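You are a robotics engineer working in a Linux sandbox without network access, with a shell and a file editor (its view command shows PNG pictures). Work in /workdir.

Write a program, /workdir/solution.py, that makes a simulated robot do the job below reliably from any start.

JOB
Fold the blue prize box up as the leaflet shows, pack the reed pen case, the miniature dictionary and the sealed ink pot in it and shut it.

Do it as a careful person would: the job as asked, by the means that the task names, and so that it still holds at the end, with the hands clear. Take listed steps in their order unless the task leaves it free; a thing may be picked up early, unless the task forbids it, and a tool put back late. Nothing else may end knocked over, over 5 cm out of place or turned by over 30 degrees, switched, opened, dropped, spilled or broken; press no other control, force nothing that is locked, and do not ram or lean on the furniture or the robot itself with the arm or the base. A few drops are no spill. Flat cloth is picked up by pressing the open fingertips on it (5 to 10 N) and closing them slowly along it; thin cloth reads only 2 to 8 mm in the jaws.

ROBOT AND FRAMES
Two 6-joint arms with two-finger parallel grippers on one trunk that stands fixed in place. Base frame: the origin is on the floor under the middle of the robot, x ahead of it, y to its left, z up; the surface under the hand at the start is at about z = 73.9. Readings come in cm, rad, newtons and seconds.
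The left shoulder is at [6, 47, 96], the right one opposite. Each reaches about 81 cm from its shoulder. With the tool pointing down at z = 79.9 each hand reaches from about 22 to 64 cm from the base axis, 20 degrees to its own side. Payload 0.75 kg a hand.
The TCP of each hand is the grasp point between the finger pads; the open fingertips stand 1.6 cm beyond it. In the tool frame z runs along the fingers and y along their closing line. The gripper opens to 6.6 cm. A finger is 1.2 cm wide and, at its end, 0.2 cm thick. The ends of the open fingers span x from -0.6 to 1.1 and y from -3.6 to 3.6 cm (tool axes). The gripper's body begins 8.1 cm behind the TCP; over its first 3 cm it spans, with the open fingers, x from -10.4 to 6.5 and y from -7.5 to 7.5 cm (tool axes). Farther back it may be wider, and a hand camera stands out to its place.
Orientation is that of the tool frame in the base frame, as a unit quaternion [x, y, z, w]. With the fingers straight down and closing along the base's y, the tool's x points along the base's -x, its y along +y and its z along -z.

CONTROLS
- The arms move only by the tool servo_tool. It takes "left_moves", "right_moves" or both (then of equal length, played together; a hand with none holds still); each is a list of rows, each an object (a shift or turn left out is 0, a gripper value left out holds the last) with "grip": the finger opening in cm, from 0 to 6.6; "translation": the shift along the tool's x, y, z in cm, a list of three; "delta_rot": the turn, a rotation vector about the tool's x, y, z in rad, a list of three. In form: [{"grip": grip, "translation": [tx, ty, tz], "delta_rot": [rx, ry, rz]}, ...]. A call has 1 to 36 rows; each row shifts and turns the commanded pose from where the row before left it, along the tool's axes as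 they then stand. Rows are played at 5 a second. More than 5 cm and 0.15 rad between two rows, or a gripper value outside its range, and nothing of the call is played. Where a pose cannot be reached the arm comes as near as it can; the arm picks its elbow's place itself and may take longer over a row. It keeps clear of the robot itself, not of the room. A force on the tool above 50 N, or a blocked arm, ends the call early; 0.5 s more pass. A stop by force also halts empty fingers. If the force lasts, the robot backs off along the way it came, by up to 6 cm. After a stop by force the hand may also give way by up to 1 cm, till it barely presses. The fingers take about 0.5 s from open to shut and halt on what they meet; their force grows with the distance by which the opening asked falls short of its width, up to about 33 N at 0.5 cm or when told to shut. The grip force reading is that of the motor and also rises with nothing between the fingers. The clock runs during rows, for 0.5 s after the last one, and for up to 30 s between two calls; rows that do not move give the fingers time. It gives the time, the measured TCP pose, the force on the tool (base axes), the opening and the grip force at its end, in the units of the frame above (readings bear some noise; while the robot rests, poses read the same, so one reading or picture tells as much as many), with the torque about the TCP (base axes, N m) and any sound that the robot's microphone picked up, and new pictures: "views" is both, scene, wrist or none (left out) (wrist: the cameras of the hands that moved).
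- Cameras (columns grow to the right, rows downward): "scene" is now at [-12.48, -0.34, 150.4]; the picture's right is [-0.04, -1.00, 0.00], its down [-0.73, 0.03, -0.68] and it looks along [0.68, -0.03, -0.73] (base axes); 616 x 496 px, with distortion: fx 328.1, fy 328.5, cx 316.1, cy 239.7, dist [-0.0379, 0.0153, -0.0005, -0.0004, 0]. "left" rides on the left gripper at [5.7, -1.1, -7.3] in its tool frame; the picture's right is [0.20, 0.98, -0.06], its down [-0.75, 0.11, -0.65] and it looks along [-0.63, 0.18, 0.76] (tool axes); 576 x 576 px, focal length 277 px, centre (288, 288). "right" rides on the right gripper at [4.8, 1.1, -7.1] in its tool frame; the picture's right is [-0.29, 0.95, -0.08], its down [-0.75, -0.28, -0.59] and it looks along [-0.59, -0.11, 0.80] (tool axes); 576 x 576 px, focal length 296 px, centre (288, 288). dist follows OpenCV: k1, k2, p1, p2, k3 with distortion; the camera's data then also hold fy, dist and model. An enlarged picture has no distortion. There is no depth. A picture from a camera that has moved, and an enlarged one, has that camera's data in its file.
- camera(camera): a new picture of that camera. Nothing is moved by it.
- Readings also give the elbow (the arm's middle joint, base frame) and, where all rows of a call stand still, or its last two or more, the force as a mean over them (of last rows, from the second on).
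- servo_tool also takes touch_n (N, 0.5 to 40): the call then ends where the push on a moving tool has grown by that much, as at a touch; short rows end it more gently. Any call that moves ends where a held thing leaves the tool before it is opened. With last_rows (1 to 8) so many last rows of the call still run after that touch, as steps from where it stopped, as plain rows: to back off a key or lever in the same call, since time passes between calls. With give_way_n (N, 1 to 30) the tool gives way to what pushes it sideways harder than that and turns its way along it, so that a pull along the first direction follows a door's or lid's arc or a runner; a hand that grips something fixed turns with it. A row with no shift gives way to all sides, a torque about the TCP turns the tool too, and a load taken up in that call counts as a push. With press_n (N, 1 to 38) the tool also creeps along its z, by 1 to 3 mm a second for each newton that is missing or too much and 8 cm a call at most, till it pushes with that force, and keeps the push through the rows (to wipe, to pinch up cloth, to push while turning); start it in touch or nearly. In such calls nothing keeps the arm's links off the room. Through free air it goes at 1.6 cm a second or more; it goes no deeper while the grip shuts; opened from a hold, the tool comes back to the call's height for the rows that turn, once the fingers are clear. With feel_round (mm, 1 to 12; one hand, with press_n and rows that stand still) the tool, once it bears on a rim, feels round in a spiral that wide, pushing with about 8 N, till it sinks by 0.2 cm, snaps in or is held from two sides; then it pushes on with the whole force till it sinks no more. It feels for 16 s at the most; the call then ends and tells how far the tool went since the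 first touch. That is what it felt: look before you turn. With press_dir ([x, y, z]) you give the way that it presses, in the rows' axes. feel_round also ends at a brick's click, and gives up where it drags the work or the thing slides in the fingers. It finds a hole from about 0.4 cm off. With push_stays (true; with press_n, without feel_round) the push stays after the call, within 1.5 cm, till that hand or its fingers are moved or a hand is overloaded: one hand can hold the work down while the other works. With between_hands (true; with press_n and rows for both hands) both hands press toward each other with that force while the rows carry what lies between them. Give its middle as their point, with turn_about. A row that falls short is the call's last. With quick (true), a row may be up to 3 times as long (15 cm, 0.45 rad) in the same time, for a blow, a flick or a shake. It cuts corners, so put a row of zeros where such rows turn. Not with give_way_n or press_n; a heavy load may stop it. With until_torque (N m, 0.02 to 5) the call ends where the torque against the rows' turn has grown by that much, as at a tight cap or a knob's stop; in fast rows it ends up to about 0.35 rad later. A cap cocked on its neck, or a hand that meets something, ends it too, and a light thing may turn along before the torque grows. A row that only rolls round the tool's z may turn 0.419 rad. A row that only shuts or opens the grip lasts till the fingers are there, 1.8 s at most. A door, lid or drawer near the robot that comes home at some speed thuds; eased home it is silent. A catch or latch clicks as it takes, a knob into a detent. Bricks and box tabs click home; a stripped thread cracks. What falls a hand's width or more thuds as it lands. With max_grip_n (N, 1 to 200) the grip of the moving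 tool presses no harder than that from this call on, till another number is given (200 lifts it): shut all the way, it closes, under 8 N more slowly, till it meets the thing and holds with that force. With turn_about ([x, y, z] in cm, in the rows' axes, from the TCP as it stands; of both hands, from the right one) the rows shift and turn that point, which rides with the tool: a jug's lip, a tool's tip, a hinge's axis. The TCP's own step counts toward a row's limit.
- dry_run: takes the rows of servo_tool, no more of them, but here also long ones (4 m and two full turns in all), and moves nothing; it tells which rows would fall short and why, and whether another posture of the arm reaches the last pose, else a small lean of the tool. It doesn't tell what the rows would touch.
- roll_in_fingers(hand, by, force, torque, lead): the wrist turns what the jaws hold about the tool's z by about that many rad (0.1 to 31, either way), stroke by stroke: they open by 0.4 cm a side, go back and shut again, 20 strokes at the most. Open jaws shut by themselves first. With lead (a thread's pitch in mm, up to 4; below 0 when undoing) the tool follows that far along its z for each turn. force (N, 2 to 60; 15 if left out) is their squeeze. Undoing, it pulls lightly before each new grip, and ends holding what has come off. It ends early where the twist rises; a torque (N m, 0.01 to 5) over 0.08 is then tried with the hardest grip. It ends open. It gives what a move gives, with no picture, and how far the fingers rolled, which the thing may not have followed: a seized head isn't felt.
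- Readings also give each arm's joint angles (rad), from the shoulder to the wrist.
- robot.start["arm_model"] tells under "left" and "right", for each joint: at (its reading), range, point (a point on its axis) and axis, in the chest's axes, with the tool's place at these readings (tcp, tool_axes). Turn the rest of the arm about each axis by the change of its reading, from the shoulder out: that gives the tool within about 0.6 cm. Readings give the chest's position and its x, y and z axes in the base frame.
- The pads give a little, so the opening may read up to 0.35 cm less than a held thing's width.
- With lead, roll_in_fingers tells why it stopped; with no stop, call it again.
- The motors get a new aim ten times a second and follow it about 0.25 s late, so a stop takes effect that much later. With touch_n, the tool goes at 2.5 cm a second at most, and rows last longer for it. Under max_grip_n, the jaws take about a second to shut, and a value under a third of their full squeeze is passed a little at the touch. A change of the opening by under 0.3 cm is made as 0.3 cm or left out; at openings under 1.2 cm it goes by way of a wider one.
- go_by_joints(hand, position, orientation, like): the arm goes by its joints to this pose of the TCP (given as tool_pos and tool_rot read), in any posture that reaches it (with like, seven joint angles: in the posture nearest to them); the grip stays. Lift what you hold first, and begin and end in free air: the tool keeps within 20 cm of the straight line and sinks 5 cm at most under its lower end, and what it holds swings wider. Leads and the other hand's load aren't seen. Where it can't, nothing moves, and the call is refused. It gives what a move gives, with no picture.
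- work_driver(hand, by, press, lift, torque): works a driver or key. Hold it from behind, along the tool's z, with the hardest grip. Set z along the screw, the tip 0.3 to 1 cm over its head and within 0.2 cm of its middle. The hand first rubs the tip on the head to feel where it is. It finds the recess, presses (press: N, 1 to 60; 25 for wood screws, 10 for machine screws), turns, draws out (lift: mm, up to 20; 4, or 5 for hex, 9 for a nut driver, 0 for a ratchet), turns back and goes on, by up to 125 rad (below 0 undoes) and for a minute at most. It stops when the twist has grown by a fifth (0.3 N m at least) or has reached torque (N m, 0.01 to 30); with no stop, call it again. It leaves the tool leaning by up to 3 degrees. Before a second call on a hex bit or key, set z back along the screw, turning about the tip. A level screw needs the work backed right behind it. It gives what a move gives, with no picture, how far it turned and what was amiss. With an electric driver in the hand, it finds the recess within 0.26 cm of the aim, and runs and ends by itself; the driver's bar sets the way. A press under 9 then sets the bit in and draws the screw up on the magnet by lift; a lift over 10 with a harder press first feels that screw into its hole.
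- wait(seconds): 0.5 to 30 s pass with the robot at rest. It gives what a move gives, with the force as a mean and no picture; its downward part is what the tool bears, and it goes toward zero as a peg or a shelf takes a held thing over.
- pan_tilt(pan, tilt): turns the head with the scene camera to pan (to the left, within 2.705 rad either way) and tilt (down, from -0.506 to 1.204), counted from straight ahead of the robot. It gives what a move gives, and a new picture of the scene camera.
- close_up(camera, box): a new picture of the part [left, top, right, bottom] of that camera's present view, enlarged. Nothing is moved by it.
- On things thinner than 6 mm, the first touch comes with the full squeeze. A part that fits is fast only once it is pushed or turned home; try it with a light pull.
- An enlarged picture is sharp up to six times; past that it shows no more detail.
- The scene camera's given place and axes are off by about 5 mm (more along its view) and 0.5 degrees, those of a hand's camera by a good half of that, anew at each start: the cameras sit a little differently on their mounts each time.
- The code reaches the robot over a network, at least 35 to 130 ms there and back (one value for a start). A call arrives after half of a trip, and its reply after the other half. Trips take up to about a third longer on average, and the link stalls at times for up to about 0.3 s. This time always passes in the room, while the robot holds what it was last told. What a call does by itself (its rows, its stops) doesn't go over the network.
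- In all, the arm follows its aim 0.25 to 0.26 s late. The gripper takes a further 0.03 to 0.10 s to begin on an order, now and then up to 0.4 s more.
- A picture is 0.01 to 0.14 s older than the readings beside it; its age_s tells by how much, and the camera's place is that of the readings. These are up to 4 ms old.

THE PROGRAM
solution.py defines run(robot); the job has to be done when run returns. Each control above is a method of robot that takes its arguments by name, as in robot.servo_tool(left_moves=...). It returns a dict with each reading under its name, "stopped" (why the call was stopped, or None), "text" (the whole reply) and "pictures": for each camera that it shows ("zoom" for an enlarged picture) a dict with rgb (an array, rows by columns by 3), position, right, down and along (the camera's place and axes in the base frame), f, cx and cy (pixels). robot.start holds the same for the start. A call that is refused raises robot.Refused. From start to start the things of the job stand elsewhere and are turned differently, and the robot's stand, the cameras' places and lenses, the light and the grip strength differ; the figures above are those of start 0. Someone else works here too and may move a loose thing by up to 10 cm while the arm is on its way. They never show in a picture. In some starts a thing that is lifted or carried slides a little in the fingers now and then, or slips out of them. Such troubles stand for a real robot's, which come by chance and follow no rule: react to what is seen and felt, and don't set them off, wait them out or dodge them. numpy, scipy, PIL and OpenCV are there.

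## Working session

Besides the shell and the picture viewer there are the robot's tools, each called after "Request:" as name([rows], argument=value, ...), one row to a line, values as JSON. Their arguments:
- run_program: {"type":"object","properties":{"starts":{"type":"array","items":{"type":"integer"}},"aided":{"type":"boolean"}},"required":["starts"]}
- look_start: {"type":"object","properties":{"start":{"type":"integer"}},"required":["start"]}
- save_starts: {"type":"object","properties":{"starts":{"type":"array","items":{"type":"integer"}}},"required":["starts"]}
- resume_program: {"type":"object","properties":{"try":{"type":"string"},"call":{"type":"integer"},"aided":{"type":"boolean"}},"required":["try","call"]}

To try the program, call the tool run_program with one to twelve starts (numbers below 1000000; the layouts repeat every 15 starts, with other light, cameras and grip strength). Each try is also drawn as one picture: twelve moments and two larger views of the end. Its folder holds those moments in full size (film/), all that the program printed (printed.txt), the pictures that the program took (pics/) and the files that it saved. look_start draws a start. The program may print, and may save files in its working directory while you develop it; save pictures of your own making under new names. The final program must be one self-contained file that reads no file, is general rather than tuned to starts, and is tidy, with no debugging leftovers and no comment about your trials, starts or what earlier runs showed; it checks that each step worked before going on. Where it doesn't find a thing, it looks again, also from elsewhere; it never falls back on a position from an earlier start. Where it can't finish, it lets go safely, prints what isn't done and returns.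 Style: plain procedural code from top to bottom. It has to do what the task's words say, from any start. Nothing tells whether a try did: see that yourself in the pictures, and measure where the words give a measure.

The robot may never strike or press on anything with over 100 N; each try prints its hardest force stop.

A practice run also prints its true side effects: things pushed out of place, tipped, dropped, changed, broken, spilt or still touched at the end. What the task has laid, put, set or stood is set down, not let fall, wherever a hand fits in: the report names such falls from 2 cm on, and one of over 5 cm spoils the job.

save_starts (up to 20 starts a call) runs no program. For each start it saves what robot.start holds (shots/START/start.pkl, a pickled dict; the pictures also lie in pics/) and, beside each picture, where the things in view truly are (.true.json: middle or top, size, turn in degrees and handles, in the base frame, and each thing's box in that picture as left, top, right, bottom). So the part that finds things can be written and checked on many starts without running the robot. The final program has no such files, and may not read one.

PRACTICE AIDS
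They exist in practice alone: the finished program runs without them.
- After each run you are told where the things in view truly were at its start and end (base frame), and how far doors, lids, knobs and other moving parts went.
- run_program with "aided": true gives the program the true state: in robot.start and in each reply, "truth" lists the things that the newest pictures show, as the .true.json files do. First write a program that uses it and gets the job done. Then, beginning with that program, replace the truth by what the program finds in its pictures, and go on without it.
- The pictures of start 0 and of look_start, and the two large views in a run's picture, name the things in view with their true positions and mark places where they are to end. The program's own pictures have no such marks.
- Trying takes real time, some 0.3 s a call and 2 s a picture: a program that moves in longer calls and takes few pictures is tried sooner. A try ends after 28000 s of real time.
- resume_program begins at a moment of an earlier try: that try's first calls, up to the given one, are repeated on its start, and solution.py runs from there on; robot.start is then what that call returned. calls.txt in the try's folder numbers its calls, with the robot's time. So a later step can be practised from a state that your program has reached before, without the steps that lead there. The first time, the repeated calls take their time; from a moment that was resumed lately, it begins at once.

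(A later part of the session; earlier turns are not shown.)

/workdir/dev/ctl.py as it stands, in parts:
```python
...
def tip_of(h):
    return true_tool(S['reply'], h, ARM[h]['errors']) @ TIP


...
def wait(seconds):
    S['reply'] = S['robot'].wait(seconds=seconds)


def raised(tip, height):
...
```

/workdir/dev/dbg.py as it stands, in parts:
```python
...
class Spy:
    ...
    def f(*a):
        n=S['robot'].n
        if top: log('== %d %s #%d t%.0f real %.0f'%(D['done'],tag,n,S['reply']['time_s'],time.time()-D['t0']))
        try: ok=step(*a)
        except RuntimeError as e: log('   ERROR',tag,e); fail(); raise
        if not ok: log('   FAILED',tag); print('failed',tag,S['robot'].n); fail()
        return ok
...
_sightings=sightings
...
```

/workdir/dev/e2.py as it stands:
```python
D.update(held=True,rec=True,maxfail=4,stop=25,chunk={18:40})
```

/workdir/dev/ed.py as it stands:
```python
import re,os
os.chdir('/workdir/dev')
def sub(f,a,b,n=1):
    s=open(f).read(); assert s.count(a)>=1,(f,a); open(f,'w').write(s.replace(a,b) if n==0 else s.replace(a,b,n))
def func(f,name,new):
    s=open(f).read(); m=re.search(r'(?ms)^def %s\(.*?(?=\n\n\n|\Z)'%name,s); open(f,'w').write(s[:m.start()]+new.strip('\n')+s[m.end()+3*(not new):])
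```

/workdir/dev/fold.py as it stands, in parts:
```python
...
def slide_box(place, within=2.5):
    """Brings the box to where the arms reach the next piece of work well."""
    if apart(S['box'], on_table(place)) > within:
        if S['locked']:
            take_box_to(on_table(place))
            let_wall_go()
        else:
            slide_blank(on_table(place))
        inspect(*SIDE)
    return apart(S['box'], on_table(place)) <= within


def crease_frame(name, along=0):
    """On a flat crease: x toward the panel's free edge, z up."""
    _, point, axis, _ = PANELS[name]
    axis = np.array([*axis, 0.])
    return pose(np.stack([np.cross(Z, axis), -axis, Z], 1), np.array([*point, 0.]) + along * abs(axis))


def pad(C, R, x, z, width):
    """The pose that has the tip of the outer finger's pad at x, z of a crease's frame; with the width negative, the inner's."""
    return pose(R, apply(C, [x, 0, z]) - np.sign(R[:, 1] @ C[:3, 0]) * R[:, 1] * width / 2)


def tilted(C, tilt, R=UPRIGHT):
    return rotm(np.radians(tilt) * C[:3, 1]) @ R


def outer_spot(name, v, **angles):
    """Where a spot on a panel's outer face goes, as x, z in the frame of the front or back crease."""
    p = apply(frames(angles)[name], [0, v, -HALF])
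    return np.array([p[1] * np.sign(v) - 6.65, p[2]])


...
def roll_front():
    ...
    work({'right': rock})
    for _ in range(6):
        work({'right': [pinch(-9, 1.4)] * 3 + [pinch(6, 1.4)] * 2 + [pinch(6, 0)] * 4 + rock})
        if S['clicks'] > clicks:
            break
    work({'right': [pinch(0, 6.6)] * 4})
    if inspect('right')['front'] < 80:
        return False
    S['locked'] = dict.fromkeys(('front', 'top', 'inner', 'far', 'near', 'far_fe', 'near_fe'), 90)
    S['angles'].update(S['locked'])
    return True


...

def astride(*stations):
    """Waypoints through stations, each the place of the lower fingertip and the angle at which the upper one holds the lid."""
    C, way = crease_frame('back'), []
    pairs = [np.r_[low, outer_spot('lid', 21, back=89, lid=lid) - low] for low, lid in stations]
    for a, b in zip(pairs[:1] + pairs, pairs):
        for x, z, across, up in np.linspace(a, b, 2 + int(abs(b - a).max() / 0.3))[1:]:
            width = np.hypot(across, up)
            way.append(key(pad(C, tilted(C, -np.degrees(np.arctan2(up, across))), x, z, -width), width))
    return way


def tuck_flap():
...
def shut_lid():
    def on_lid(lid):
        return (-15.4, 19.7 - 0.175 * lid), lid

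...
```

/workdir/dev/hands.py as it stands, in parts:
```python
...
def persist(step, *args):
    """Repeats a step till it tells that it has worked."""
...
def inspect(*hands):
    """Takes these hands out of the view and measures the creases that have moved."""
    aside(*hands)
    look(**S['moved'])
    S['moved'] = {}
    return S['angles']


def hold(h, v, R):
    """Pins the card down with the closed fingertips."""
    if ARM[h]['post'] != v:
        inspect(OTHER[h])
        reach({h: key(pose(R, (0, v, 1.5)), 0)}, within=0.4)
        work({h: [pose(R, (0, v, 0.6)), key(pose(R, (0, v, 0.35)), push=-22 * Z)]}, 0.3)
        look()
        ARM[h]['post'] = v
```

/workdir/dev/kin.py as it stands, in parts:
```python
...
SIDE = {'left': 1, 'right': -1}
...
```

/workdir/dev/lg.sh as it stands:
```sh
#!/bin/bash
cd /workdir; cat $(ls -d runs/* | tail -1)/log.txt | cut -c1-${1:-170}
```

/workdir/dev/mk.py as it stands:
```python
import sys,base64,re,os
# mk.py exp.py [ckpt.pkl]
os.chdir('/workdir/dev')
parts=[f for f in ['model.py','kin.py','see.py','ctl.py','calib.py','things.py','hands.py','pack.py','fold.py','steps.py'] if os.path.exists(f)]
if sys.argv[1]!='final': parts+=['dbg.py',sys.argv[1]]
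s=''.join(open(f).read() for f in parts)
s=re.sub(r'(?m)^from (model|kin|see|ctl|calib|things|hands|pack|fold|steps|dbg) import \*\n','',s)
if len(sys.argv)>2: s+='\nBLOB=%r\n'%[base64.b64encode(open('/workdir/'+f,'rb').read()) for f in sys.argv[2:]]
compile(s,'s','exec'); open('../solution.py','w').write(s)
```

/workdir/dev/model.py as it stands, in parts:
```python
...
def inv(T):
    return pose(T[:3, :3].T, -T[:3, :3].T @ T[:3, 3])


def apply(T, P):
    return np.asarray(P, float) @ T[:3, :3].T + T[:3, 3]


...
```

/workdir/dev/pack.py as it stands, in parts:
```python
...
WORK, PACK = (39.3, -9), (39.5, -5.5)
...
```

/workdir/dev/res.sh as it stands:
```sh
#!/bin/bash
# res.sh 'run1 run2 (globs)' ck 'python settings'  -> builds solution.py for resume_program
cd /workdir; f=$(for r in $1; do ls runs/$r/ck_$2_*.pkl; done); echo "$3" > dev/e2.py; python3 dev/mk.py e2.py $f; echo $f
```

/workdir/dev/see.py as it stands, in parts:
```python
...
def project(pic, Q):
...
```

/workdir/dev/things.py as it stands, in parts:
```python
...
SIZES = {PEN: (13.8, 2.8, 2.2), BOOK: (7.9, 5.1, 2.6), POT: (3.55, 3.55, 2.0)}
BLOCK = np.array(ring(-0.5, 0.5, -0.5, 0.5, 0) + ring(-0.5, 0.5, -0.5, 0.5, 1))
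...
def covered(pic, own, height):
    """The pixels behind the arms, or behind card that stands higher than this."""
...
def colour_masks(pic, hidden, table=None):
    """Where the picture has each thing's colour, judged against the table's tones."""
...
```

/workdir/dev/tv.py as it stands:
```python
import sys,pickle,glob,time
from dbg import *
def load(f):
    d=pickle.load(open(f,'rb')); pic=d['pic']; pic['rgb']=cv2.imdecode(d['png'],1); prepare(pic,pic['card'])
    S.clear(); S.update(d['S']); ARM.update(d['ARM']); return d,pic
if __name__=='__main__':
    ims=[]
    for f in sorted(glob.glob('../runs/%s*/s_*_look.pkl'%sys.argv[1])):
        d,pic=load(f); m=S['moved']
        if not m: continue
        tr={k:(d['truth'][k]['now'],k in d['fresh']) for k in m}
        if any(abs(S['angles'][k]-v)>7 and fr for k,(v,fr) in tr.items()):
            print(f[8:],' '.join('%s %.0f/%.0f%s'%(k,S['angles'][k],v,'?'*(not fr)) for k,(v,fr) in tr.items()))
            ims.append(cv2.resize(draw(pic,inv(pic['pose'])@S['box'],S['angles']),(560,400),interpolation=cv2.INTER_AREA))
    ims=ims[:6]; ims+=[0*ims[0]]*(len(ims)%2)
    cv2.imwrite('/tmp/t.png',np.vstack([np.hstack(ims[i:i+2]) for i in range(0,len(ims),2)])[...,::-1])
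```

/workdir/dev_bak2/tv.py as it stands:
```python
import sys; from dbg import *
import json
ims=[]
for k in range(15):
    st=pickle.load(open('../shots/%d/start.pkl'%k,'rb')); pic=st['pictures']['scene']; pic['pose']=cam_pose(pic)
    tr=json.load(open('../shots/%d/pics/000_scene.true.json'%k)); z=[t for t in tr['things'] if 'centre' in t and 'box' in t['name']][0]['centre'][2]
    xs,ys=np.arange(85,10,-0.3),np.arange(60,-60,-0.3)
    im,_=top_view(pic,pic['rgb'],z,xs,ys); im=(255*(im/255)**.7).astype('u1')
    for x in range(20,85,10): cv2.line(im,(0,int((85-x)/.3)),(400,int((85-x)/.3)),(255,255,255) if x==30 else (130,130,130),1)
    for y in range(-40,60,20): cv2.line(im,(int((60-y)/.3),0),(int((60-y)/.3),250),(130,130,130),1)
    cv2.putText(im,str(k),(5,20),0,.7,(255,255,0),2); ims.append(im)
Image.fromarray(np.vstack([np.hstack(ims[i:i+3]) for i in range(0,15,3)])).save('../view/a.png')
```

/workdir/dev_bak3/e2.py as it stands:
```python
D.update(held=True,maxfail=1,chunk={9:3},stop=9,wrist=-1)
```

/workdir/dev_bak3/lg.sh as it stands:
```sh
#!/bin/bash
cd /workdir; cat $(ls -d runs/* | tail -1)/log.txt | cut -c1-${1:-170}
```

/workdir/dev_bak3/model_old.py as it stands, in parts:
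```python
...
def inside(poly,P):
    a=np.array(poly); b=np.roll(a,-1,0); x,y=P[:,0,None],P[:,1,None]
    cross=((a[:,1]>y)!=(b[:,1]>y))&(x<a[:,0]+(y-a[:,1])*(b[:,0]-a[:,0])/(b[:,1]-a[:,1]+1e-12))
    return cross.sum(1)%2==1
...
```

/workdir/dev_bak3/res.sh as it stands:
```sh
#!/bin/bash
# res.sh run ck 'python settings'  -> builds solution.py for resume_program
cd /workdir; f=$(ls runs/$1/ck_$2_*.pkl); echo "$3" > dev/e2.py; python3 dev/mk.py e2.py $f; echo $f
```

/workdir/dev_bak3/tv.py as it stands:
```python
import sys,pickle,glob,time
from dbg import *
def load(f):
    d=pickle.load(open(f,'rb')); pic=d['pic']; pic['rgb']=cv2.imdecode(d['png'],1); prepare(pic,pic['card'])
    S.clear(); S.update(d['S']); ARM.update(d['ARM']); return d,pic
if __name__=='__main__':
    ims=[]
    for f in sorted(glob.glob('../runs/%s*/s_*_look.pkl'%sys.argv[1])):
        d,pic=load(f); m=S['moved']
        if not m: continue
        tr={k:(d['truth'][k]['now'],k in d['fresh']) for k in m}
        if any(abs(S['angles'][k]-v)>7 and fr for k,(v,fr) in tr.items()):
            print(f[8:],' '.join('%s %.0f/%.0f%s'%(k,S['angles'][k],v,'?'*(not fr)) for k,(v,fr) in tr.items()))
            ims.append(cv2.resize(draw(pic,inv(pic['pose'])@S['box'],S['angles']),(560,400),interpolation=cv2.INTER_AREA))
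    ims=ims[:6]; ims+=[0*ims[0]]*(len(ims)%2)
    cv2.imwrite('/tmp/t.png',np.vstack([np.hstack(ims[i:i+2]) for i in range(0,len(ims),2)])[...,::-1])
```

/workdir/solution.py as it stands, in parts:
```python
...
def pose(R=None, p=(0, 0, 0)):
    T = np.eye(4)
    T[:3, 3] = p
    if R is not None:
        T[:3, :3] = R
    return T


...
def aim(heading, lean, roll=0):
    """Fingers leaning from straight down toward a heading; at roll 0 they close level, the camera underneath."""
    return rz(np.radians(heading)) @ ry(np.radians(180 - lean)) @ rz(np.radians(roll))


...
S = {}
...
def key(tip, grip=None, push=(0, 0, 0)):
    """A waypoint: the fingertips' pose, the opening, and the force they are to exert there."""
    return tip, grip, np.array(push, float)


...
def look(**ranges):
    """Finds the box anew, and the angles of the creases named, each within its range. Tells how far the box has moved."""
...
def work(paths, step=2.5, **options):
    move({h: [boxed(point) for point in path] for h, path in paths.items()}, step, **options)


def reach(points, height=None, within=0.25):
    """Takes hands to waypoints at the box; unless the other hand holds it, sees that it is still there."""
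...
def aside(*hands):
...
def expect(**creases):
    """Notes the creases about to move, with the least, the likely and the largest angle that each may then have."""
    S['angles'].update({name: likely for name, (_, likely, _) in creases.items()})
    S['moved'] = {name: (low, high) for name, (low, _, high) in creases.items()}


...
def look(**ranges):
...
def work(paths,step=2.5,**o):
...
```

View /tmp/t.png

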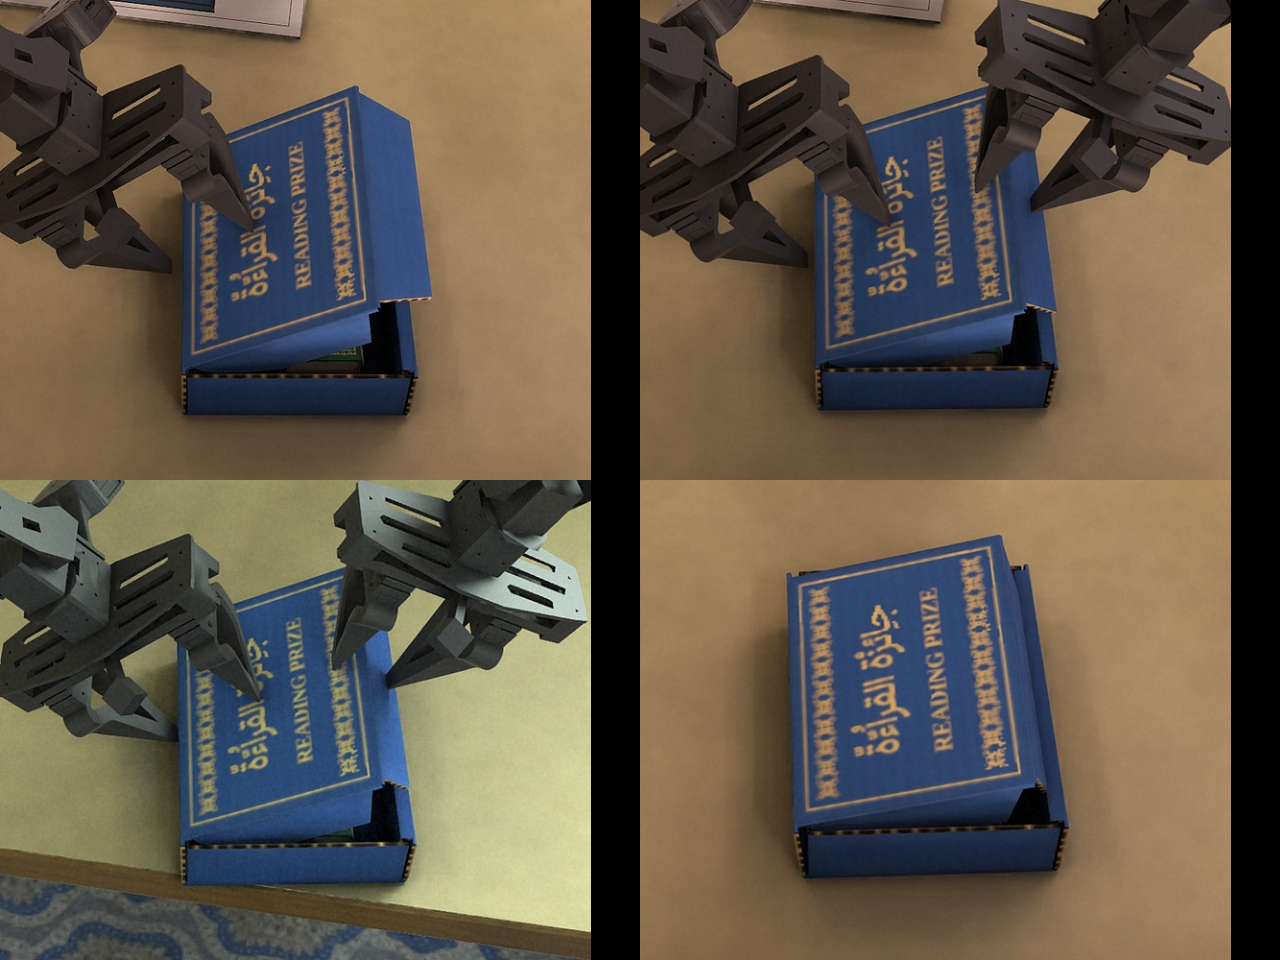

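```bash
cd /workdir && rm -rf dev_bak4 && cp -r dev dev_bak4 && dev/res.sh "058_start17 058_start18" 28 "D.update(chunk={29:3},maxfail=1,held=True)
_ll=lower_lid
def lower_lid():
    c=D.pop('chunk'); _ll(); D['chunk']=c
_tf=tuck_flap
def tuck_flap():
    _tf(); D.pop('chunk')
"
```

```text
runs/058_start17/ck_28_530.pkl runs/058_start18/ck_28_522.pkl
```

Request:
resume_program(try="058_start17", call=530, aided=true)

```text
start 17: the program ran to its end; ended at 1102 s after 59 calls; force stops 2, the hardest at 60 N; side effects: none; picture: runs/063_start17/film.png
truly, at the start (base frame, cm): blue prize box middle [44.9, -3.7, 73.3], turned -10.0 degrees; reed pen case middle [47.9, 38.5, 74.3], turned 14.0 degrees; blue prize box inside top [44.9, -3.5, 73.5], turned -10.0 degrees; miniature dictionary middle [58.4, -27.9, 74.6], turned -91.0 degrees; sealed ink pot middle [38.2, -31.2, 74.9], turned -74.0 degrees; blue prize box inner wall middle [42.5, -17.2, 73.3], turned to 0.0 degrees (shut 90.0, open 0.0); blue prize box wall top middle [42.9, -14.8, 73.3], turned to -0.0 degrees (shut 90.0, open 0.0); blue prize box left back ear middle [35.7, 6.8, 73.3], turned to 0.0 degrees (shut 90.0, open 0.0); blue prize box left lid wing middle [38.2, 15.1, 73.3], turned to 0.0 degrees (shut 90.0, open 0.0); blue prize box front wall middle [43.3, -12.4, 73.3], turned to -0.0 degrees (shut 90.0, open 0.0); blue prize box left front ear middle [32.6, -10.7, 73.3], turned to -0.0 degrees (shut 90.0, open 0.0); blue prize box left side middle [34.2, -1.8, 73.3], turned to 0.0 degrees (shut 90.0, open 0.0); blue prize box back wall middle [46.4, 5.0, 73.3], turned to -0.0 degrees (shut 90.0, open 0.0); blue prize box lid middle [47.8, 13.2, 73.3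], turned to -0.0 degrees (shut 90.0, open 0.0); blue prize box right front ear middle [53.9, -14.5, 73.3], turned to -0.0 degrees (shut 90.0, open 0.0); blue prize box lid flap middle [49.2, 20.9, 73.3], turned to 0.0 degrees (shut 90.0, open 0.0)
truly, at the end (base frame, cm): blue prize box middle [39.4, -6.3, 73.3], turned 0.0 degrees; reed pen case middle [40.0, -2.8, 74.6], turned 3.0 degrees; blue prize box inside top [39.4, -6.2, 73.5], turned 0.0 degrees; miniature dictionary middle [36.7, -7.1, 74.9], turned -89.0 degrees; sealed ink pot middle [44.7, -7.4, 75.2], turned -89.0 degrees; blue prize box wall top middle [39.5, -12.7, 77.7], turned to 82.7 degrees (shut 90.0, open 0.0); blue prize box left front ear middle [33.5, -12.7, 75.5], turned to 89.5 degrees (shut 90.0, open 0.0); blue prize box front wall middle [39.5, -13.0, 75.5], turned to 89.4 degrees (shut 90.0, open 0.0); blue prize box inner wall middle [39.5, -12.3, 75.6], turned to 96.3 degrees (shut 90.0, open 0.0); blue prize box lid flap middle [39.4, -0.5, 90.2], turned to 12.6 degrees (shut 90.0, open 0.0); blue prize box left side middle [30.8, -6.4, 75.5], turned to 89.4 degrees (shut 90.0, open 0.0)
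truly, parts that move: blue prize box inner wall turns from 90 (shut) to 0 (open) degrees: 0 at the start, 0 to 108.7 on the way, 96.3 at the end; blue prize box wall top turns from 90 (shut) to 0 (open) degrees: -0 at the start, -0 to 97.7 on the way, 82.7 at the end; blue prize box left back ear turns from 90 (shut) to 0 (open) degrees: 0 at the start, -22.7 to 148.1 on the way, 89.4 at the end; blue prize box left lid wing turns from 90 (shut) to 0 (open) degrees: 0 at the start, -0.2 to 171.5 on the way, 99.1 at the end; blue prize box front wall turns from 90 (shut) to 0 (open) degrees: -0 at the start, -0.1 to 90.7 on the way, 89.4 at the end; blue prize box left front ear turns from 90 (shut) to 0 (open) degrees: -0 at the start, -22.8 to 148 on the way, 89.5 at the end; blue prize box left side turns from 90 (shut) to 0 (open) degrees: 0 at the start, 0 to 144.1 on the way, 89.4 at the end; blue prize box back wall turns from 90 (shut) to 0 (open) degrees: -0 at the start, -0.4 to 90.6 on the way, 88.7 at the end
failed shut_lid  588
```

```bash
cd /workdir && dev/lg.sh | cut -c1-170 | sed 's/push.*F/F/'
```

```text
== 29 shut_lid  #530 t1013 real 797
   look #531 d0.0 s0.58 (39.6 -6.0 0.2) back=44 far=89 far_be=86 far_fe=90 far_wing=90 flap=54 front=89 inner=96 near=89 near_be=87 near_fe=90 near_wing=99 top=83  
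   look #533 d0.0 s0.63 (39.6 -6.0 0.2)   
   look #539 d0.0 s0.69 (39.6 -5.9 0.2)   
   look #546 d0.6 s0.62 (39.4 -6.5 -0.5) back=91 far_be=90 lid=59 near_be=90  
    right goal [ 0.   -3.66  9.72] at [-0.03 -3.64  9.98] F [6.0, 5.3, -1.2] w 4.83 0.8
   row 3/9 #550 flap=57 lid=61 [39.4, -6.5] -1.0 
    right goal [ 0.   -3.6   9.12] at [ 0.03 -3.72  9.43] F [5.9, 3.9, -2.6] w 4.42 1.0
   row 6/9 #552 flap=66 lid=64 [39.4, -6.4] 0.0 
    right goal [ 0.   -3.53  8.57] at [ 0.1  -3.76  8.81] F [4.9, 2.4, -1.3] w 3.88 0.9
   row 9/9 #554 back=88 flap=76 lid=67 [39.5, -6.3] 0.0 
   look #555 d0.2 s0.48 (39.3 -6.4 0.2)   EST flap 90/76
    right goal [ 0.   -3.45  7.97] at [ 0.08 -3.52  8.06] F [3.0, -0.9, -5.8] w 3.03 2.2
   row 1/1 #561 back=85 flap=81 lid=74 [39.4, -5.9] -1.0 
    right goal [ 0.   -3.59  7.45] at [-0.05 -3.9   7.29] F [2.4, -1.3, 3.0] w 2.99 0.6
   row 3/22 #563 flap=75 lid=79 [39.4, -5.8] -1.0 
    right goal [-0.   -3.8   6.67] at [ 0.1  -3.93  7.21] F [-2.5, -5.5, 13.0] w 2.92 0.0
   row 6/22 #565  [39.4, -5.8] -1.0 
    right goal [-0.   -3.97  6.04] at [ 0.26 -3.97  7.18] F [-0.7, -0.6, -0.1] w 2.92 0.0
   row 9/22 #567  [39.6, -5.8] 0.0 
    right goal [ 0.   -4.16  5.81] at [ 0.39 -4.43  6.4 ] F [-1.3, -1.3, -2.4] w 2.58 0.2
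   row 12/22 #569 back=87 flap=64 lid=81 [39.6, -5.8] 1.0 
    right goal [-0.   -4.56  5.81] at [ 0.33 -5.01  5.5 ] F [-5.7, -5.1, 1.3] w 2.89 0.0
   row 15/22 #571 back=89 flap=50 lid=84 [39.5, -5.8] 1.0 
    right goal [ 0.   -4.99  5.7 ] at [ 0.27 -5.41  5.39] F [-4.5, -5.4, 1.7] w 3.67 0.1
   row 18/22 #573 back=90 flap=47 [39.5, -5.7] 0.0 
    right goal [ 0.   -5.44  5.54] at [ 0.27 -5.65  5.29] F [-5.2, -5.0, 2.5] w 4.49 0.5
   row 21/22 #575 flap=44 [39.5, -5.8] 0.0 
    right goal [-0.   -5.59  5.49] at [ 0.19 -5.87  5.21] F [2.0, 1.0, 3.9] w 4.79 0.2
   row 22/22 #577 flap=42 [39.4, -5.9] 0.0 
   held #581 back=89 flap=-5 lid=90 [39.2, -5.8] 0.0 
   held #587 flap=13 [39.4, -6.3] 0.0 
   look #588 d0.2 s0.54 (39.4 -6.3 0.6)   EST back 57/89? lid 38/90? flap 45/13 far_wing 82/90? near_wing 91/99?
   FAILED shut_lid 
   failed #589  [39.4, -6.3] 0.0 
```

```bash
cd /workdir/dev && cat > /tmp/e.py <<'E'
from ed import *
func('fold.py','lower_lid','''
def on_back(back, lid, push=(0, 0, 0)):
    """The left hand with one fingertip on the lid; as that comes down, the other gets behind the back wall."""
    C, width, tilt = crease_frame('back'), np.interp(back + lid, [60, 118], [2, 6.3]), np.interp(back + lid, [66, 116], [58, 40])
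    return key(pad(C, tilted(C, tilt), *outer_spot('lid', 16.45, back=back, lid=lid), -width - 0.3), width, push)


def lower_lid():
    """The right hand holds the box by a side, while the left pushes the lid over till its wings are inside."""
    def side_grip(grip, out=0, force=0):
        return key(pose(aim(90, 35, 0), (-8.7, -3, 3)) @ pose(None, -out * Z), grip, -force * Z)

    back, lid = S['angles']['back'], S['angles']['lid']
    way = [on_back(a, max(lid, np.interp(a, [38, 70, 80, 88], [0, 10, 16, 26]))) for a in np.linspace(back - 8, 88, 7)]
    reach({'right': side_grip(2.5), 'left': key(pose(None, 9 * Y) @ way[0][0], way[0][1])})
    expect(back=(30, 55, 94), lid=(0, 35, 96))
    work({'right': [side_grip(0)] * 4 + [side_grip(0, 0, 8)]}, max_grip_n=15)
    work({'left': way + [on_back(90, max(lid, 36)), on_back(90, max(lid, 44))]}, 0.6)
    work({'right': [side_grip(0)] * 3 + [side_grip(2.5)] * 3 + [side_grip(2.5, 10)]}, max_grip_n=200)
    work({'left': [on_back(90, 55, -2 * Z), on_back(90, 61, -2 * Z)]}, 0.4)
    S['angles'].update(back=89, lid=59)
    aside('right')
    look(lid=(44, 70), far_wing=(0, 100), near_wing=(0, 100))
''')
func('fold.py','astride','''
def astride(*stations):
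    """Waypoints through stations: the lower fingertip's place, the angle at which the upper holds the lid, the push to the back."""
    C, way = crease_frame('back'), []
    rows = [np.r_[low, outer_spot('lid', 21, back=89, lid=lid) - low, force] for low, lid, force in stations]
    for a, b in zip(rows[:1] + rows, rows):
        for x, z, across, up, force in np.linspace(a, b, 2 + int(abs(b - a)[:4].max() / 0.3))[1:]:
            width = np.hypot(across, up)
            way.append(key(pad(C, tilted(C, -np.degrees(np.arctan2(up, across))), x, z, -width), width, force * Y))
    return way
''')
func('fold.py','tuck_flap','''
def tuck_flap():
    """The left hand backs the box. One finger of the right bends the flap, and the other leads the lid down."""
    def at(angle, flap, slack, force):
        return outer_spot('flap', 25.85, back=89, lid=angle, flap=flap), angle - slack, force

    lid, flap = S['angles']['lid'], S['angles']['flap']
    reach({'right': astride(at(lid - 6, flap, 8, 0))[0]}, 13, within=0.15)
    expect(back=(30, 87, 94), lid=(0, 68, 96), flap=(-20, 90, 100))
    work({'right': astride(at(lid, flap, 8, 0), at(60, 75, 5, 1))}, 0.4)
    work({'left': [on_back(90, 59, -2 * Y)]}, 0.2)
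    work({'right': astride(at(60, 75, 5, 1), at(62, 98, 2, 3), at(64, 116, 0, 4))}, 0.4)
    work({'left': [on_back(90, 59, -k * Y) for k in (3, 4)]})
    work({'right': astride(at(64, 116, 0, 4), at(75, 116, 0, 4), at(75, 116, -4, 4), ((-12.85, 5.6), 82, 2), ((-14.6, 5.3), 84, 0))}, 0.4)
''')
sub('fold.py',"return (-15.4, 19.7 - 0.175 * lid), lid","return (-15.4, 19.7 - 0.175 * lid), lid, 0")
E
python3 /tmp/e.py 2>&1 || (cp /tmp/e.py e_tmp.py && python3 e_tmp.py); cat > /workdir/dev/do.sh <<'E'
#!/bin/bash
cd /workdir/dev && (echo "from ed import *"; cat) | python3 -
E
chmod +x do.sh; rm -f e_tmp.py; cd ..; python3 dev/mk.py e2.py runs/058_start17/ck_28_530.pkl runs/058_start18/ck_28_522.pkl; grep -c on_back solution.py
```

```text
Traceback (most recent call last):
  File "/tmp/e.py", line 1, in <module>
    from ed import *
ModuleNotFoundError: No module named 'ed'
6
```

Request:
resume_program(try="058_start17", call=530, aided=true)

```text
start 17: the program ran to its end; ended at 1100 s after 62 calls; force stops 0; side effects: none; picture: runs/064_start17/film.png
truly, at the start (base frame, cm): blue prize box middle [44.9, -3.7, 73.3], turned -10.0 degrees; reed pen case middle [47.9, 38.5, 74.3], turned 14.0 degrees; blue prize box inside top [44.9, -3.5, 73.5], turned -10.0 degrees; miniature dictionary middle [58.4, -27.9, 74.6], turned -91.0 degrees; sealed ink pot middle [38.2, -31.2, 74.9], turned -74.0 degrees; blue prize box inner wall middle [42.5, -17.2, 73.3], turned to 0.0 degrees (shut 90.0, open 0.0); blue prize box wall top middle [42.9, -14.8, 73.3], turned to -0.0 degrees (shut 90.0, open 0.0); blue prize box left back ear middle [35.7, 6.8, 73.3], turned to 0.0 degrees (shut 90.0, open 0.0); blue prize box left lid wing middle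 [38.2, 15.1, 73.3], turned to 0.0 degrees (shut 90.0, open 0.0); blue prize box front wall middle [43.3, -12.4, 73.3], turned to -0.0 degrees (shut 90.0, open 0.0); blue prize box left front ear middle [32.6, -10.7, 73.3], turned to -0.0 degrees (shut 90.0, open 0.0); blue prize box left side middle [34.2, -1.8, 73.3], turned to 0.0 degrees (shut 90.0, open 0.0); blue prize box back wall middle [46.4, 5.0, 73.3], turned to -0.0 degrees (shut 90.0, open 0.0); blue prize box lid middle [47.8, 13.2, 73.3], turned to -0.0 degrees (shut 90.0, open 0.0); blue prize box right front ear middle [53.9, -14.5, 73.3], turned to -0.0 degrees (shut 90.0, open 0.0); blue prize box lid flap middle [49.2, 20.9, 73.3], turned to 0.0 degrees (shut 90.0, open 0.0)
truly, at the end (base frame, cm): blue prize box middle [39.3, -7.5, 73.3], turned 0.0 degrees; blue prize box inside top [39.3, -7.4, 73.5], turned 0.0 degrees; blue prize box wall top middle [39.3, -13.9, 77.7], turned to 82.7 degrees (shut 90.0, open 0.0); blue prize box left front ear middle [33.4, -13.8, 75.5], turned to 89.6 degrees (shut 90.0, open 0.0); blue prize box front wall middle [39.3, -14.2, 75.5], turned to 89.4 degrees (shut 90.0, open 0.0); blue prize box inner wall middle [39.3, -13.5, 75.6], turned to 96.3 degrees (shut 90.0, open 0.0); blue prize box lid flap middle [39.3, -13.1, 75.5], turned to 84.9 degrees (shut 90.0, open 0.0); blue prize box left side middle [30.7, -7.5, 75.5], turned to 90.2 degrees (shut 90.0, open 0.0); blue prize box left lid wing middle [31.4, -7.0, 75.9], turned to 98.7 degrees (shut 90.0, open 0.0); blue prize box lid middle [39.3, -6.8, 77.4], turned to 94.7 degrees (shut 90.0, open 0.0)
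truly, parts that move: blue prize box inner wall turns from 90 (shut) to 0 (open) degrees: 0 at the start, 0 to 96.3 on the way, 96.3 at the end; blue prize box wall top turns from 90 (shut) to 0 (open) degrees: -0 at the start, -0 to 82.7 on the way, 82.7 at the end; blue prize box left back ear turns from 90 (shut) to 0 (open) degrees: 0 at the start, 0 to 90.1 on the way, 89.5 at the end; blue prize box left lid wing turns from 90 (shut) to 0 (open) degrees: 0 at the start, 0 to 99.4 on the way, 98.7 at the end; blue prize box front wall turns from 90 (shut) to 0 (open) degrees: -0 at the start, -0 to 89.4 on the way, 89.4 at the end; blue prize box left front ear turns from 90 (shut) to 0 (open) degrees: -0 at the start, -0 to 89.6 on the way, 89.6 at the end; blue prize box left side turns from 90 (shut) to 0 (open) degrees: 0 at the start, 0 to 90.2 on the way, 90.2 at the end; blue prize box back wall turns from 90 (shut) to 0 (open) degrees: -0 at the start, -0 to 90.6 on the way, 87.2 at the end
The box is folded, packed and shut.
```

```bash
cd /workdir && dev/lg.sh | cut -c1-170 | sed 's/push.*F/F/' | tail -n +5
```

```text
   look #546 d0.4 s0.72 (39.5 -6.3 -0.4) back=91 lid=60 near_be=90  
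    right goal [ 0.   -3.63  9.74] at [ 0.07 -3.5  10.08] F [6.3, 6.8, -1.0] w 4.79 0.1
   row 3/4 #553 lid=61 [39.5, -6.3] 0.0 
    right goal [ 0.   -3.56  9.63] at [ 0.07 -3.49  9.93] F [5.5, 3.8, -1.7] w 4.83 0.5
   row 4/4 #555 flap=59 [39.5, -6.3] 0.0 
    left goal [0.   4.54 5.14] at [-0.2   4.58  4.97] F [0.0, 0.4, -3.5] w 6.26 0.2
   row 1/1 #557  [39.4, -6.3] 0.0 
    right goal [ 0.   -3.51  9.19] at [ 0.15 -3.33  9.73] F [5.6, 3.1, -0.4] w 4.22 0.1
   row 3/9 #559 back=89 flap=72 [39.5, -6.2] 0.0 
    right goal [ 0.   -3.42  8.6 ] at [ 0.21 -3.32  9.25] F [4.1, 2.5, -0.4] w 3.54 0.9
   row 6/9 #561 flap=89 lid=65 [39.5, -6.2] 0.0 
    right goal [ 0.   -3.3   8.14] at [ 0.09 -3.53  8.03] F [1.5, -3.8, 3.5] w 2.89 1.1
   row 9/9 #563 back=84 flap=100 lid=73 [39.5, -6.3] 0.0 
    left goal [0.   4.54 5.14] at [0.2  4.55 5.18] F [3.7, 2.1, -3.9] w 6.36 2.7
   row 2/2 #565 flap=107 [39.6, -6.5] -2.0 1
    right goal [ 0.   -3.43  7.65] at [ 0.02 -3.61  7.51] F [1.4, -4.1, 4.4] w 2.89 1.4
   row 3/23 #567 flap=111 lid=76 [39.6, -6.5] -3.0 1
    right goal [ 0.   -3.64  6.9 ] at [-0.01 -3.84  6.76] F [1.9, -3.2, 3.7] w 2.89 1.0
   row 6/23 #569 lid=79 [39.6, -6.5] -3.0 1
    right goal [ 0.   -3.84  6.16] at [-0.08 -4.02  5.98] F [0.1, -2.7, 2.2] w 2.89 0.8
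   row 9/23 #571 back=86 lid=83 [39.5, -6.5] -3.0 1
    right goal [ 0.   -3.93  5.82] at [ 0.36 -4.13  6.41] F [-0.9, -5.9, -1.1] w 2.35 4.2
   row 12/23 #573 flap=106 lid=80 [39.8, -6.4] -1.0 
    right goal [ 0.   -4.39  5.81] at [ 0.32 -4.45  5.66] F [-4.6, -6.3, 4.1] w 2.58 0.1
   row 15/23 #575 flap=91 lid=85 [39.7, -6.5] -1.0 
    right goal [ 0.   -4.84  5.76] at [ 0.25 -4.73  5.53] F [-6.0, -5.5, 2.2] w 3.3 0.1
   row 18/23 #577  [39.6, -6.8] 0.0 
    right goal [ 0.   -5.29  5.59] at [ 0.27 -5.17  5.34] F [-3.7, -2.7, 3.4] w 4.22 0.1
   row 21/23 #579 lid=87 [39.6, -7.0] 0.0 
    right goal [ 0.   -5.59  5.49] at [ 0.09 -5.94  5.01] F [0.8, 1.2, 3.0] w 4.83 0.0
   row 23/23 #581 flap=89 lid=89 [39.5, -7.4] 0.0 
   held #585 back=89 flap=85 lid=94 [39.3, -7.5] 0.0 
   held #591  [39.3, -7.5] 0.0 
   look #592 d1.2 s0.81 (39.3 -7.5 -0.2)   EST flap 88/85 near_wing 84/99
```

```bash
cd /workdir && dev/do.sh <<'E'
func('fold.py','tuck_flap','''
def tuck_flap():
    """The left hand backs the box. One finger of the right bends the flap, and the other leads the lid down."""
    def at(angle, flap, slack, force):
        return outer_spot('flap', 25.85, back=89, lid=max(angle, lid), flap=flap), max(angle, lid) - slack, force

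    lid, flap = min(S['angles']['back'] + S['angles']['lid'] - 89, 76), min(S['angles']['flap'], 62)
    tip, width, _ = astride(at(0, flap, 8, 0))[0]
    reach({'right': key(pose(None, 1.3 * Z) @ tip, width)}, 13, within=0.15)
    expect(back=(30, 87, 94), lid=(0, 68, 96), flap=(-20, 90, 100))
    work({'right': astride(at(0, flap, 8, 0), at(60, 75, 5, 1))}, 0.4)
    work({'left': [on_back(90, 59, -2 * Y)]}, 0.2)
    work({'right': astride(at(60, 75, 5, 1), at(62, 98, 2, 3), at(63, 118, 0, 4))}, 0.4)
    work({'left': [on_back(90, 59, -force * Y) for force in (3, 4)]})
    work({'right': astride(at(63, 118, 0, 4), at(74, 118, 0, 4), at(74, 116, -5, 4))}, 0.4)
    work({'left': [on_back(90, 59, -force * Y) for force in (3, 2, 1)],
          'right': astride(at(74, 116, -5, 4), ((-12.85, 5.6), 82, 1), ((-14.6, 5.3), 84, 0))}, 0.4)
''')
sub('fold.py','''    inspect(*SIDE)
    persist(slide_box, PACK)
    if S['angles']['back'] + S['angles']['lid'] < 164:
        lower_lid()
        tuck_flap()
    else:
''','''    slope = inspect(*SIDE)['back'] + S['angles']['lid']
    if slope < 148:
        persist(slide_box, PACK, 2.5 if slope < 80 else 8)
        lower_lid()
    elif slope < 170:
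        reach({'left': on_back(84, 65)})
    if slope < 170:
        tuck_flap()
    else:
''')
sub('hands.py','''def hold(h, v, R):
    """Pins the card down with the closed fingertips."""''','''def hold(h, v, R, z=0):
    """Pins the card down with the closed fingertips."""''')
sub('hands.py',"(0, v, 1.5)), 0)}","(0, v, z + 1.5)), 0)}")
sub('hands.py',"[pose(R, (0, v, 0.6)), key(pose(R, (0, v, 0.35))","[pose(R, (0, v, z + 0.6)), key(pose(R, (0, v, z + 0.35))")
sub('hands.py',"0)}, within=0.4)","0)}, within=0.15 if z else 0.4)")
sub('fold.py','''    S['locked'] = dict.fromkeys(('front', 'top', 'inner', 'far', 'near', 'far_fe', 'near_fe'), 90)
    S['angles'].update(S['locked'])
    return True
''','''    tray = dict.fromkeys(('front', 'top', 'inner', 'far', 'near', 'far_fe', 'near_fe'), 90)
    S['angles'].update(tray)
    hold('right', -6.1, aim(90, 0, 180), 4.32)
    wait(7)
    inspect('right')
    S['locked'] = tray if S['clicks'] else {}
    return bool(S['locked'])
''')
sub('ctl.py',"    S['reply'] = S['robot'].wait(seconds=seconds)\n","    S['reply'] = S['robot'].wait(seconds=seconds)\n    S['clicks'] += S['reply']['text'].count('click')\n")
E
python3 dev/sm.py 058_start23 3 7 | cut -c1-700; ls runs/058_start23/s_0[3-6]* | tr '\n' ' ' | sed 's#runs/058_start23/##g'; cat dev/ti.py; cat dev/fake.py | head -50
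```

```text
##### 058_start23
3 find_things case dictionary pot #32 | s[] | s[61]err [ 4. -1.5] 89 | s[83]err [ 2.5 -0.6] 0 | s[] | s[63]err [ 4.1 -1.5] 89 | s[91]err [ 2.5 -0.6] 0 | l[] | r[84]err [1.3 0.7] 0 | s[61]err [ 4. -1.5] 89 | s[76]err [ 2.5 -0.6] -1 | l[662]err [-1. 1.3] -82 | r[76]err [2.8 0.4] 1 | FAILED find_things case dictionary pot
3 find_things case dictionary pot #49 | s[61]err [ 4. -1.5] 89 | s[83]err [ 2.5 -0.6] 0 | s[61]err [ 4.1 -1.5] 89 | s[84]err [ 2.5 -0.6] -0 | l[] | r[80]err [1.3 0.7] 1 | s[61]err [ 4. -1.5] 89 | s[80]err [ 2.5 -0.6] 0 | l[660]err [ 5.4 -5. ] -83 | r[456]err [ 4. -1.4] -89 | FAILED find_things case dictionary pot
3 find_things case dictionary pot #67 | s[462]err [1.9 1.9] -90 | s[81]err [ 2.5 -0.6] 0
5 make_room dictionary #74 | CHECK 77 {'right far': -7.8} | r[15]err [0.5 0. ] 1 | CHECK 81 {'right far': -8.8} | CHECK 84 {'right far': -10.3} | CHECK 88 {'right q5': -0.9, 'right far': -8.5} | CHECK 90 {'right q5': -4.9} | [90 102s] stopped in row 9 (right hand): the held thing left the tool | CHECK 92 {'right q5': -3.8} | dictionary->[51.6, -35.8, 74.4] -89.0 0
5 make_room dictionary #94 | s[] | s[] | s[89]err [ 2. -1.1] 0
6 make_room pot #98 | CHECK 103 {'right far': -0.1} | CHECK 105 {'right far': -1.1} | pot->[52.2, -44.1, 74.6] -91.0 0
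7 slide_box #113 | d1.8 | FAILED slide_box
7 slide_box #124 | d0.6
s_032_look.pkl s_034_case.pkl s_035_case.pkl s_035_dictionary.pkl s_036_dictionary.pkl s_036_pot.pkl s_037_pot.pkl s_042_dictionary.pkl s_043_dictionary.pkl s_048_dictionary.pkl s_049_dictionary.pkl s_051_case.pkl s_052_pot.pkl s_054_dictionary.pkl s_055_dictionary.pkl s_060_dictionary.pkl s_061_dictionary.pkl s_066_dictionary.pkl s_067_dictionary.pkl s_069_case.pkl import sys; sys.path.insert(0,'/workdir/dev')
from tl import *
def one(f):
    cv2.setNumThreads(1); pic,d=load(f); S['things']={}; tag=f.split('_')[-1][:-4]; out=[]
    im=pic['rgb'].copy()
    for n in SIZES:
        t=d['truth'][n]; p=apply(S['toff'],t['centre'])
        if not(tag[1:]==n.split()[-1] or tag=='half' and (n==PEN)==(f[-12:-9]=='033')): continue
        own=None if tag=='half' or tag[0]=='z' else 'left' if n==PEN else 'right'
        rr=sightings(pic,n,own); r=dict(rr[0],others=[round(x['cost']) for x in rr]) if rr else None; hid=covered(pic,own,80); m=colour_masks(pic,hid)[n]; im[m]=im[m]//2+[100,0,100]; im[hid]//=2
        if r is None: out.append('%s NONE'%tag[:2]); continue
        per=90 if n==POT else 180; dy=(yaw_of(r['pose'])-t['yaw']-yaw_of(S['toff'])-90*(n==BOOK)+per/2)%per-per/2
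        e=r['pose'][:2,3]-p[:2]; ds=r['size'][:2]-sorted(t['size'][:2])[::-1]
        out.append((tag if tag!='half' else 'w'+n.split()[-1],f.split('/')[1][9:],[*e,dy,*ds,r['cost']],r['others']))
        cv2.polylines(im,[cv2.convexHull(project(pic,apply(inv(pic['pose'])@r['pose'],BLOCK*r['size'])).astype('f4')).astype('i4')],True,(255,255,0),1)
    Image.fromarray(im).save('/tmp/ti_%s_%s.png'%(f.split('/')[1][9:],tag+f[-10]*(tag=='half')))
    return [o if not isinstance(o,str) else (f[14:],o) for o in out]
if __name__=='__main__':
    fs=[f for f in sorted(glob.glob('runs/045*/s_*.pkl')) if 'cal' not in f]; t=time.time()
    with Pool(2) as p: R=sum(p.map(one,fs),[])
    print([r for r in R if len(r)==2],time.time()-t); R=[r for r in R if len(r)>2]
    for k in sorted({r[0] for r in R}):
        A=np.array([r[2] for r in R if r[0]==k]); print('%-12s'%k,'med',np.median(A,0),'max',abs(A).max(0),[(r[1],r[3][:5]) for r in R if r[0]==k and (np.hypot(*r[2][:2])>.7 or abs(r[2][2])>5 or len(r[3])>1)])
# dry run of solution.py (mk.py e0.py) against an ideal kinematic robot: CHECK lines in /tmp/fake/log.txt, swept map
import sys,os,numpy as np,pickle,json,glob
os.makedirs('/tmp/fake',exist_ok=True); os.chdir('/tmp/fake'); os.system('rm -f *.pkl log.txt')
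g={}; exec(compile(open('/workdir/solution.py').read(),'solution.py','exec'),g); S,ARM=g['S'],g['ARM']
n=int(sys.argv[1]) if len(sys.argv)>1 else 6
class Fake:
    class Refused(Exception): pass
    start=pickle.load(open('/workdir/shots/%d/start.pkl'%n,'rb')); t=0; start.pop('truth',0)
    def out(s):
        o=dict(stopped=None,text='',time_s=s.t,pictures={})
        for h,k in g['SIDE'].items():
            a=ARM[h]; q=a['q']; T=g['fk'](h,q); q=q*[-k,1,1,-k,1,-k]
            o.update({h+'_joint angles':list(np.insert(q,2,0)),h+'_tool_pos':list(T[:3,3]),h+'_tool_rot':list(g['Rot'].from_matrix(T[:3,:3]).as_quat()),h+'_width':max(a['grip'],s.w.get(h,0)),h+'_wrist_force':[0,0,0],h+'_grasp_force':0,h+'_ft_torque':[0,0,0]})
        return o
    w={}
    def servo_tool(s,**k):
        s.w=dict(Fake.w,**(dict(left=5.4,right=5.4) if k.get('max_grip_n') in(13,12,9,6) else {})); s.t+=.6+.2*max(len(v) for n,v in k.items() if n.endswith('moves')); return s.out()
    def wait(s,seconds): s.t+=seconds; return s.out()
t=json.load(open('/workdir/shots/%d/pics/000_scene.true.json'%n)); T={x['name']:x for x in (t if isinstance(t,list) else t['things'])}
P=lambda x,a=0,z=74:g['pose'](g['rz'](np.radians(x['yaw']+a)),[*x['centre'][:2],z])
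def find_blank(): S['box']=P(T['blue prize box']); g['rest'](); return True
def calibrate(): g['rest'](); return True
def find_things(*a):
    g['rest']()
    for k in a: S['things'].setdefault(k,dict(pose=P(T[k],90*('dict' in k),73.85),size=np.array(g['SIZES'][k]),cost=0))
    return True
_put=g['put']
def put(name,h,spot,*a):
    g['log']('   PUT',name,S['things'][name]['pose'][:2,3],spot[:2,3],'lean %.0f'%np.degrees(np.arccos(-g['grasp_pose'](h,name)[2,2])))
    Fake.w[h]=g['SIZES'][name][1]; _put(name,h,spot,*a); Fake.w[h]=0
xs,ys=np.arange(15,70),np.arange(-50,45); H=np.full((len(xs),len(ys)),99.); _c=g['command_for']
def command_for(h,goal,grip,push):
    if 8<g['D']['done']<26:
        p=g['hand_geo'](g['reachable'](h,goal)@g['inv'](g['TIP']),grip)[0]; p=p[p[:,2]<79]
        np.minimum.at(H,(np.clip(p[:,0].round().astype(int)-15,0,54),np.clip(p[:,1].round().astype(int)+50,0,94)),p[:,2]-73.85)
    return _c(h,goal,grip,push)
g.update(find_blank=find_blank,calibrate=calibrate,find_things=find_things,put=put,command_for=command_for,look=lambda **k:0,peek=lambda t:0,insist=lambda *a:0,hand_picture=lambda h:0,
  sightings=lambda p,name,own=None:[S['things'][name]],side_picture=lambda h:0,covered=lambda *a:0,colour_masks=lambda *a:dict(table=np.ones((9,9))),top_view=lambda p,i,z,x,y:(np.ones((len(x),len(y)))*(x[:,None]>31)*(y>-46),0),slid=lambda h,name,T:T)
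g['run'](Fake()); print('time',S['reply']['time_s'],'calls',S['robot'].n)
if len(sys.argv)>2:
    print('   '+''.join('%-5d'%y for y in ys[::5]))
    for x,r in list(zip(xs,H))[::-1]:
        if r.min()<9: print(x,''.join('.' if v>5 else str(max(int(v),0)) for v in r))
```

```bash
cd /workdir/dev && cat > tt.py <<'E'
# tt.py files... : draws masks and fits of sightings
import sys
from tv import *
def show(f):
    d,pic=load(f); name=[n for n in SIZES if n.endswith(f.split('_')[-1][:-4])][0]
    own=next((h for h in SIDE if np.linalg.norm(pic['pose'][:3,3]-tip_of(h)[:3,3])<15),None)
    rr=dbg._sightings(pic,name,own); hid=covered(pic,own,S['box'][2,3]+SIZES[name][2]); m=colour_masks(pic,hid)[name]
    im=pic['rgb'].copy(); e=m&~cv2.erode(m.astype('u1'),np.ones((3,3))).astype(bool); im[e]=[255,0,255]; im[hid]=im[hid]*.7
    for r in rr[:1]: cv2.polylines(im,[cv2.convexHull(project(pic,apply(inv(pic['pose'])@r['pose'],BLOCK*r['size'])).astype('f4')).astype('i4')],True,(255,255,0),1)
    print(f.split('/')[-2:],own,[(int(r['cost']),r['pose'][:3,3].round(1),r['size'].round(1)) for r in rr[:2]],{k:v for k,v in d['truth'].get(name,{}).items() if k in('centre','size','yaw','tilt')})
    s=min(520/im.shape[1],420/im.shape[0]); im=cv2.resize(im,None,fx=s,fy=s,interpolation=cv2.INTER_AREA)
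    c=np.zeros((420,520,3),'u1'); c[:im.shape[0],:im.shape[1]]=im[:420,:520]; return c
import dbg
ims=[show(glob.glob('/workdir/runs/'+f+'*.pkl')[0]) for f in sys.argv[1:]]
ims+=[0*ims[0]]*(len(ims)%2)
cv2.imwrite('/tmp/t.png',np.vstack([np.hstack(ims[i:i+2]) for i in range(0,len(ims),2)])[...,::-1])
E
ls ../runs/058_start23/ | grep -E "s_0(7|8|9)" | tr '\n' ' '; python3 tt.py 058_start23/s_035_dic 058_start23/s_036_dic 058_start23/s_08?_dic 058_start23/s_09[78]_dic
```

```text
s_070_pot.pkl s_072_dictionary.pkl s_073_dictionary.pkl s_074_case.pkl s_075_dictionary.pkl s_080_dictionary.pkl s_094_look.pkl s_095_dictionary.pkl s_097_dictionary.pkl s_098_dictionary.pkl s_099_pot.pkl ['058_start23', 's_035_dictionary.pkl'] None [(83, array([ 68.5, -18.7,  72.8]), array([7.3, 4.5, 0.4]))] {'centre': [66.7, -18.4, 74.4], 'size': [4.9, 7.6, 2.7], 'yaw': -54.0, 'tilt': 0}
['058_start23', 's_036_dictionary.pkl'] None [(9, array([ 66.2, -18.2,  72.8]), array([7.7, 4.9, 2.5]))] {'centre': [66.7, -18.4, 74.4], 'size': [4.9, 7.6, 2.7], 'yaw': -54.0, 'tilt': 0}
['058_start23', 's_080_dictionary.pkl'] right [(15, array([ 66.5, -18.1,  72.8]), array([8. , 5.1, 2.3]))] {'centre': [66.7, -18.4, 74.4], 'size': [4.9, 7.6, 2.7], 'yaw': -54.0, 'tilt': 0}
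['058_start23', 's_097_dictionary.pkl'] None [(89, array([ 52.9, -36.6,  72.8]), array([7.2, 4.7, 0.5]))] {'centre': [51.6, -35.8, 74.4], 'size': [4.9, 7.6, 2.7], 'yaw': -89.0, 'tilt': 0}
```

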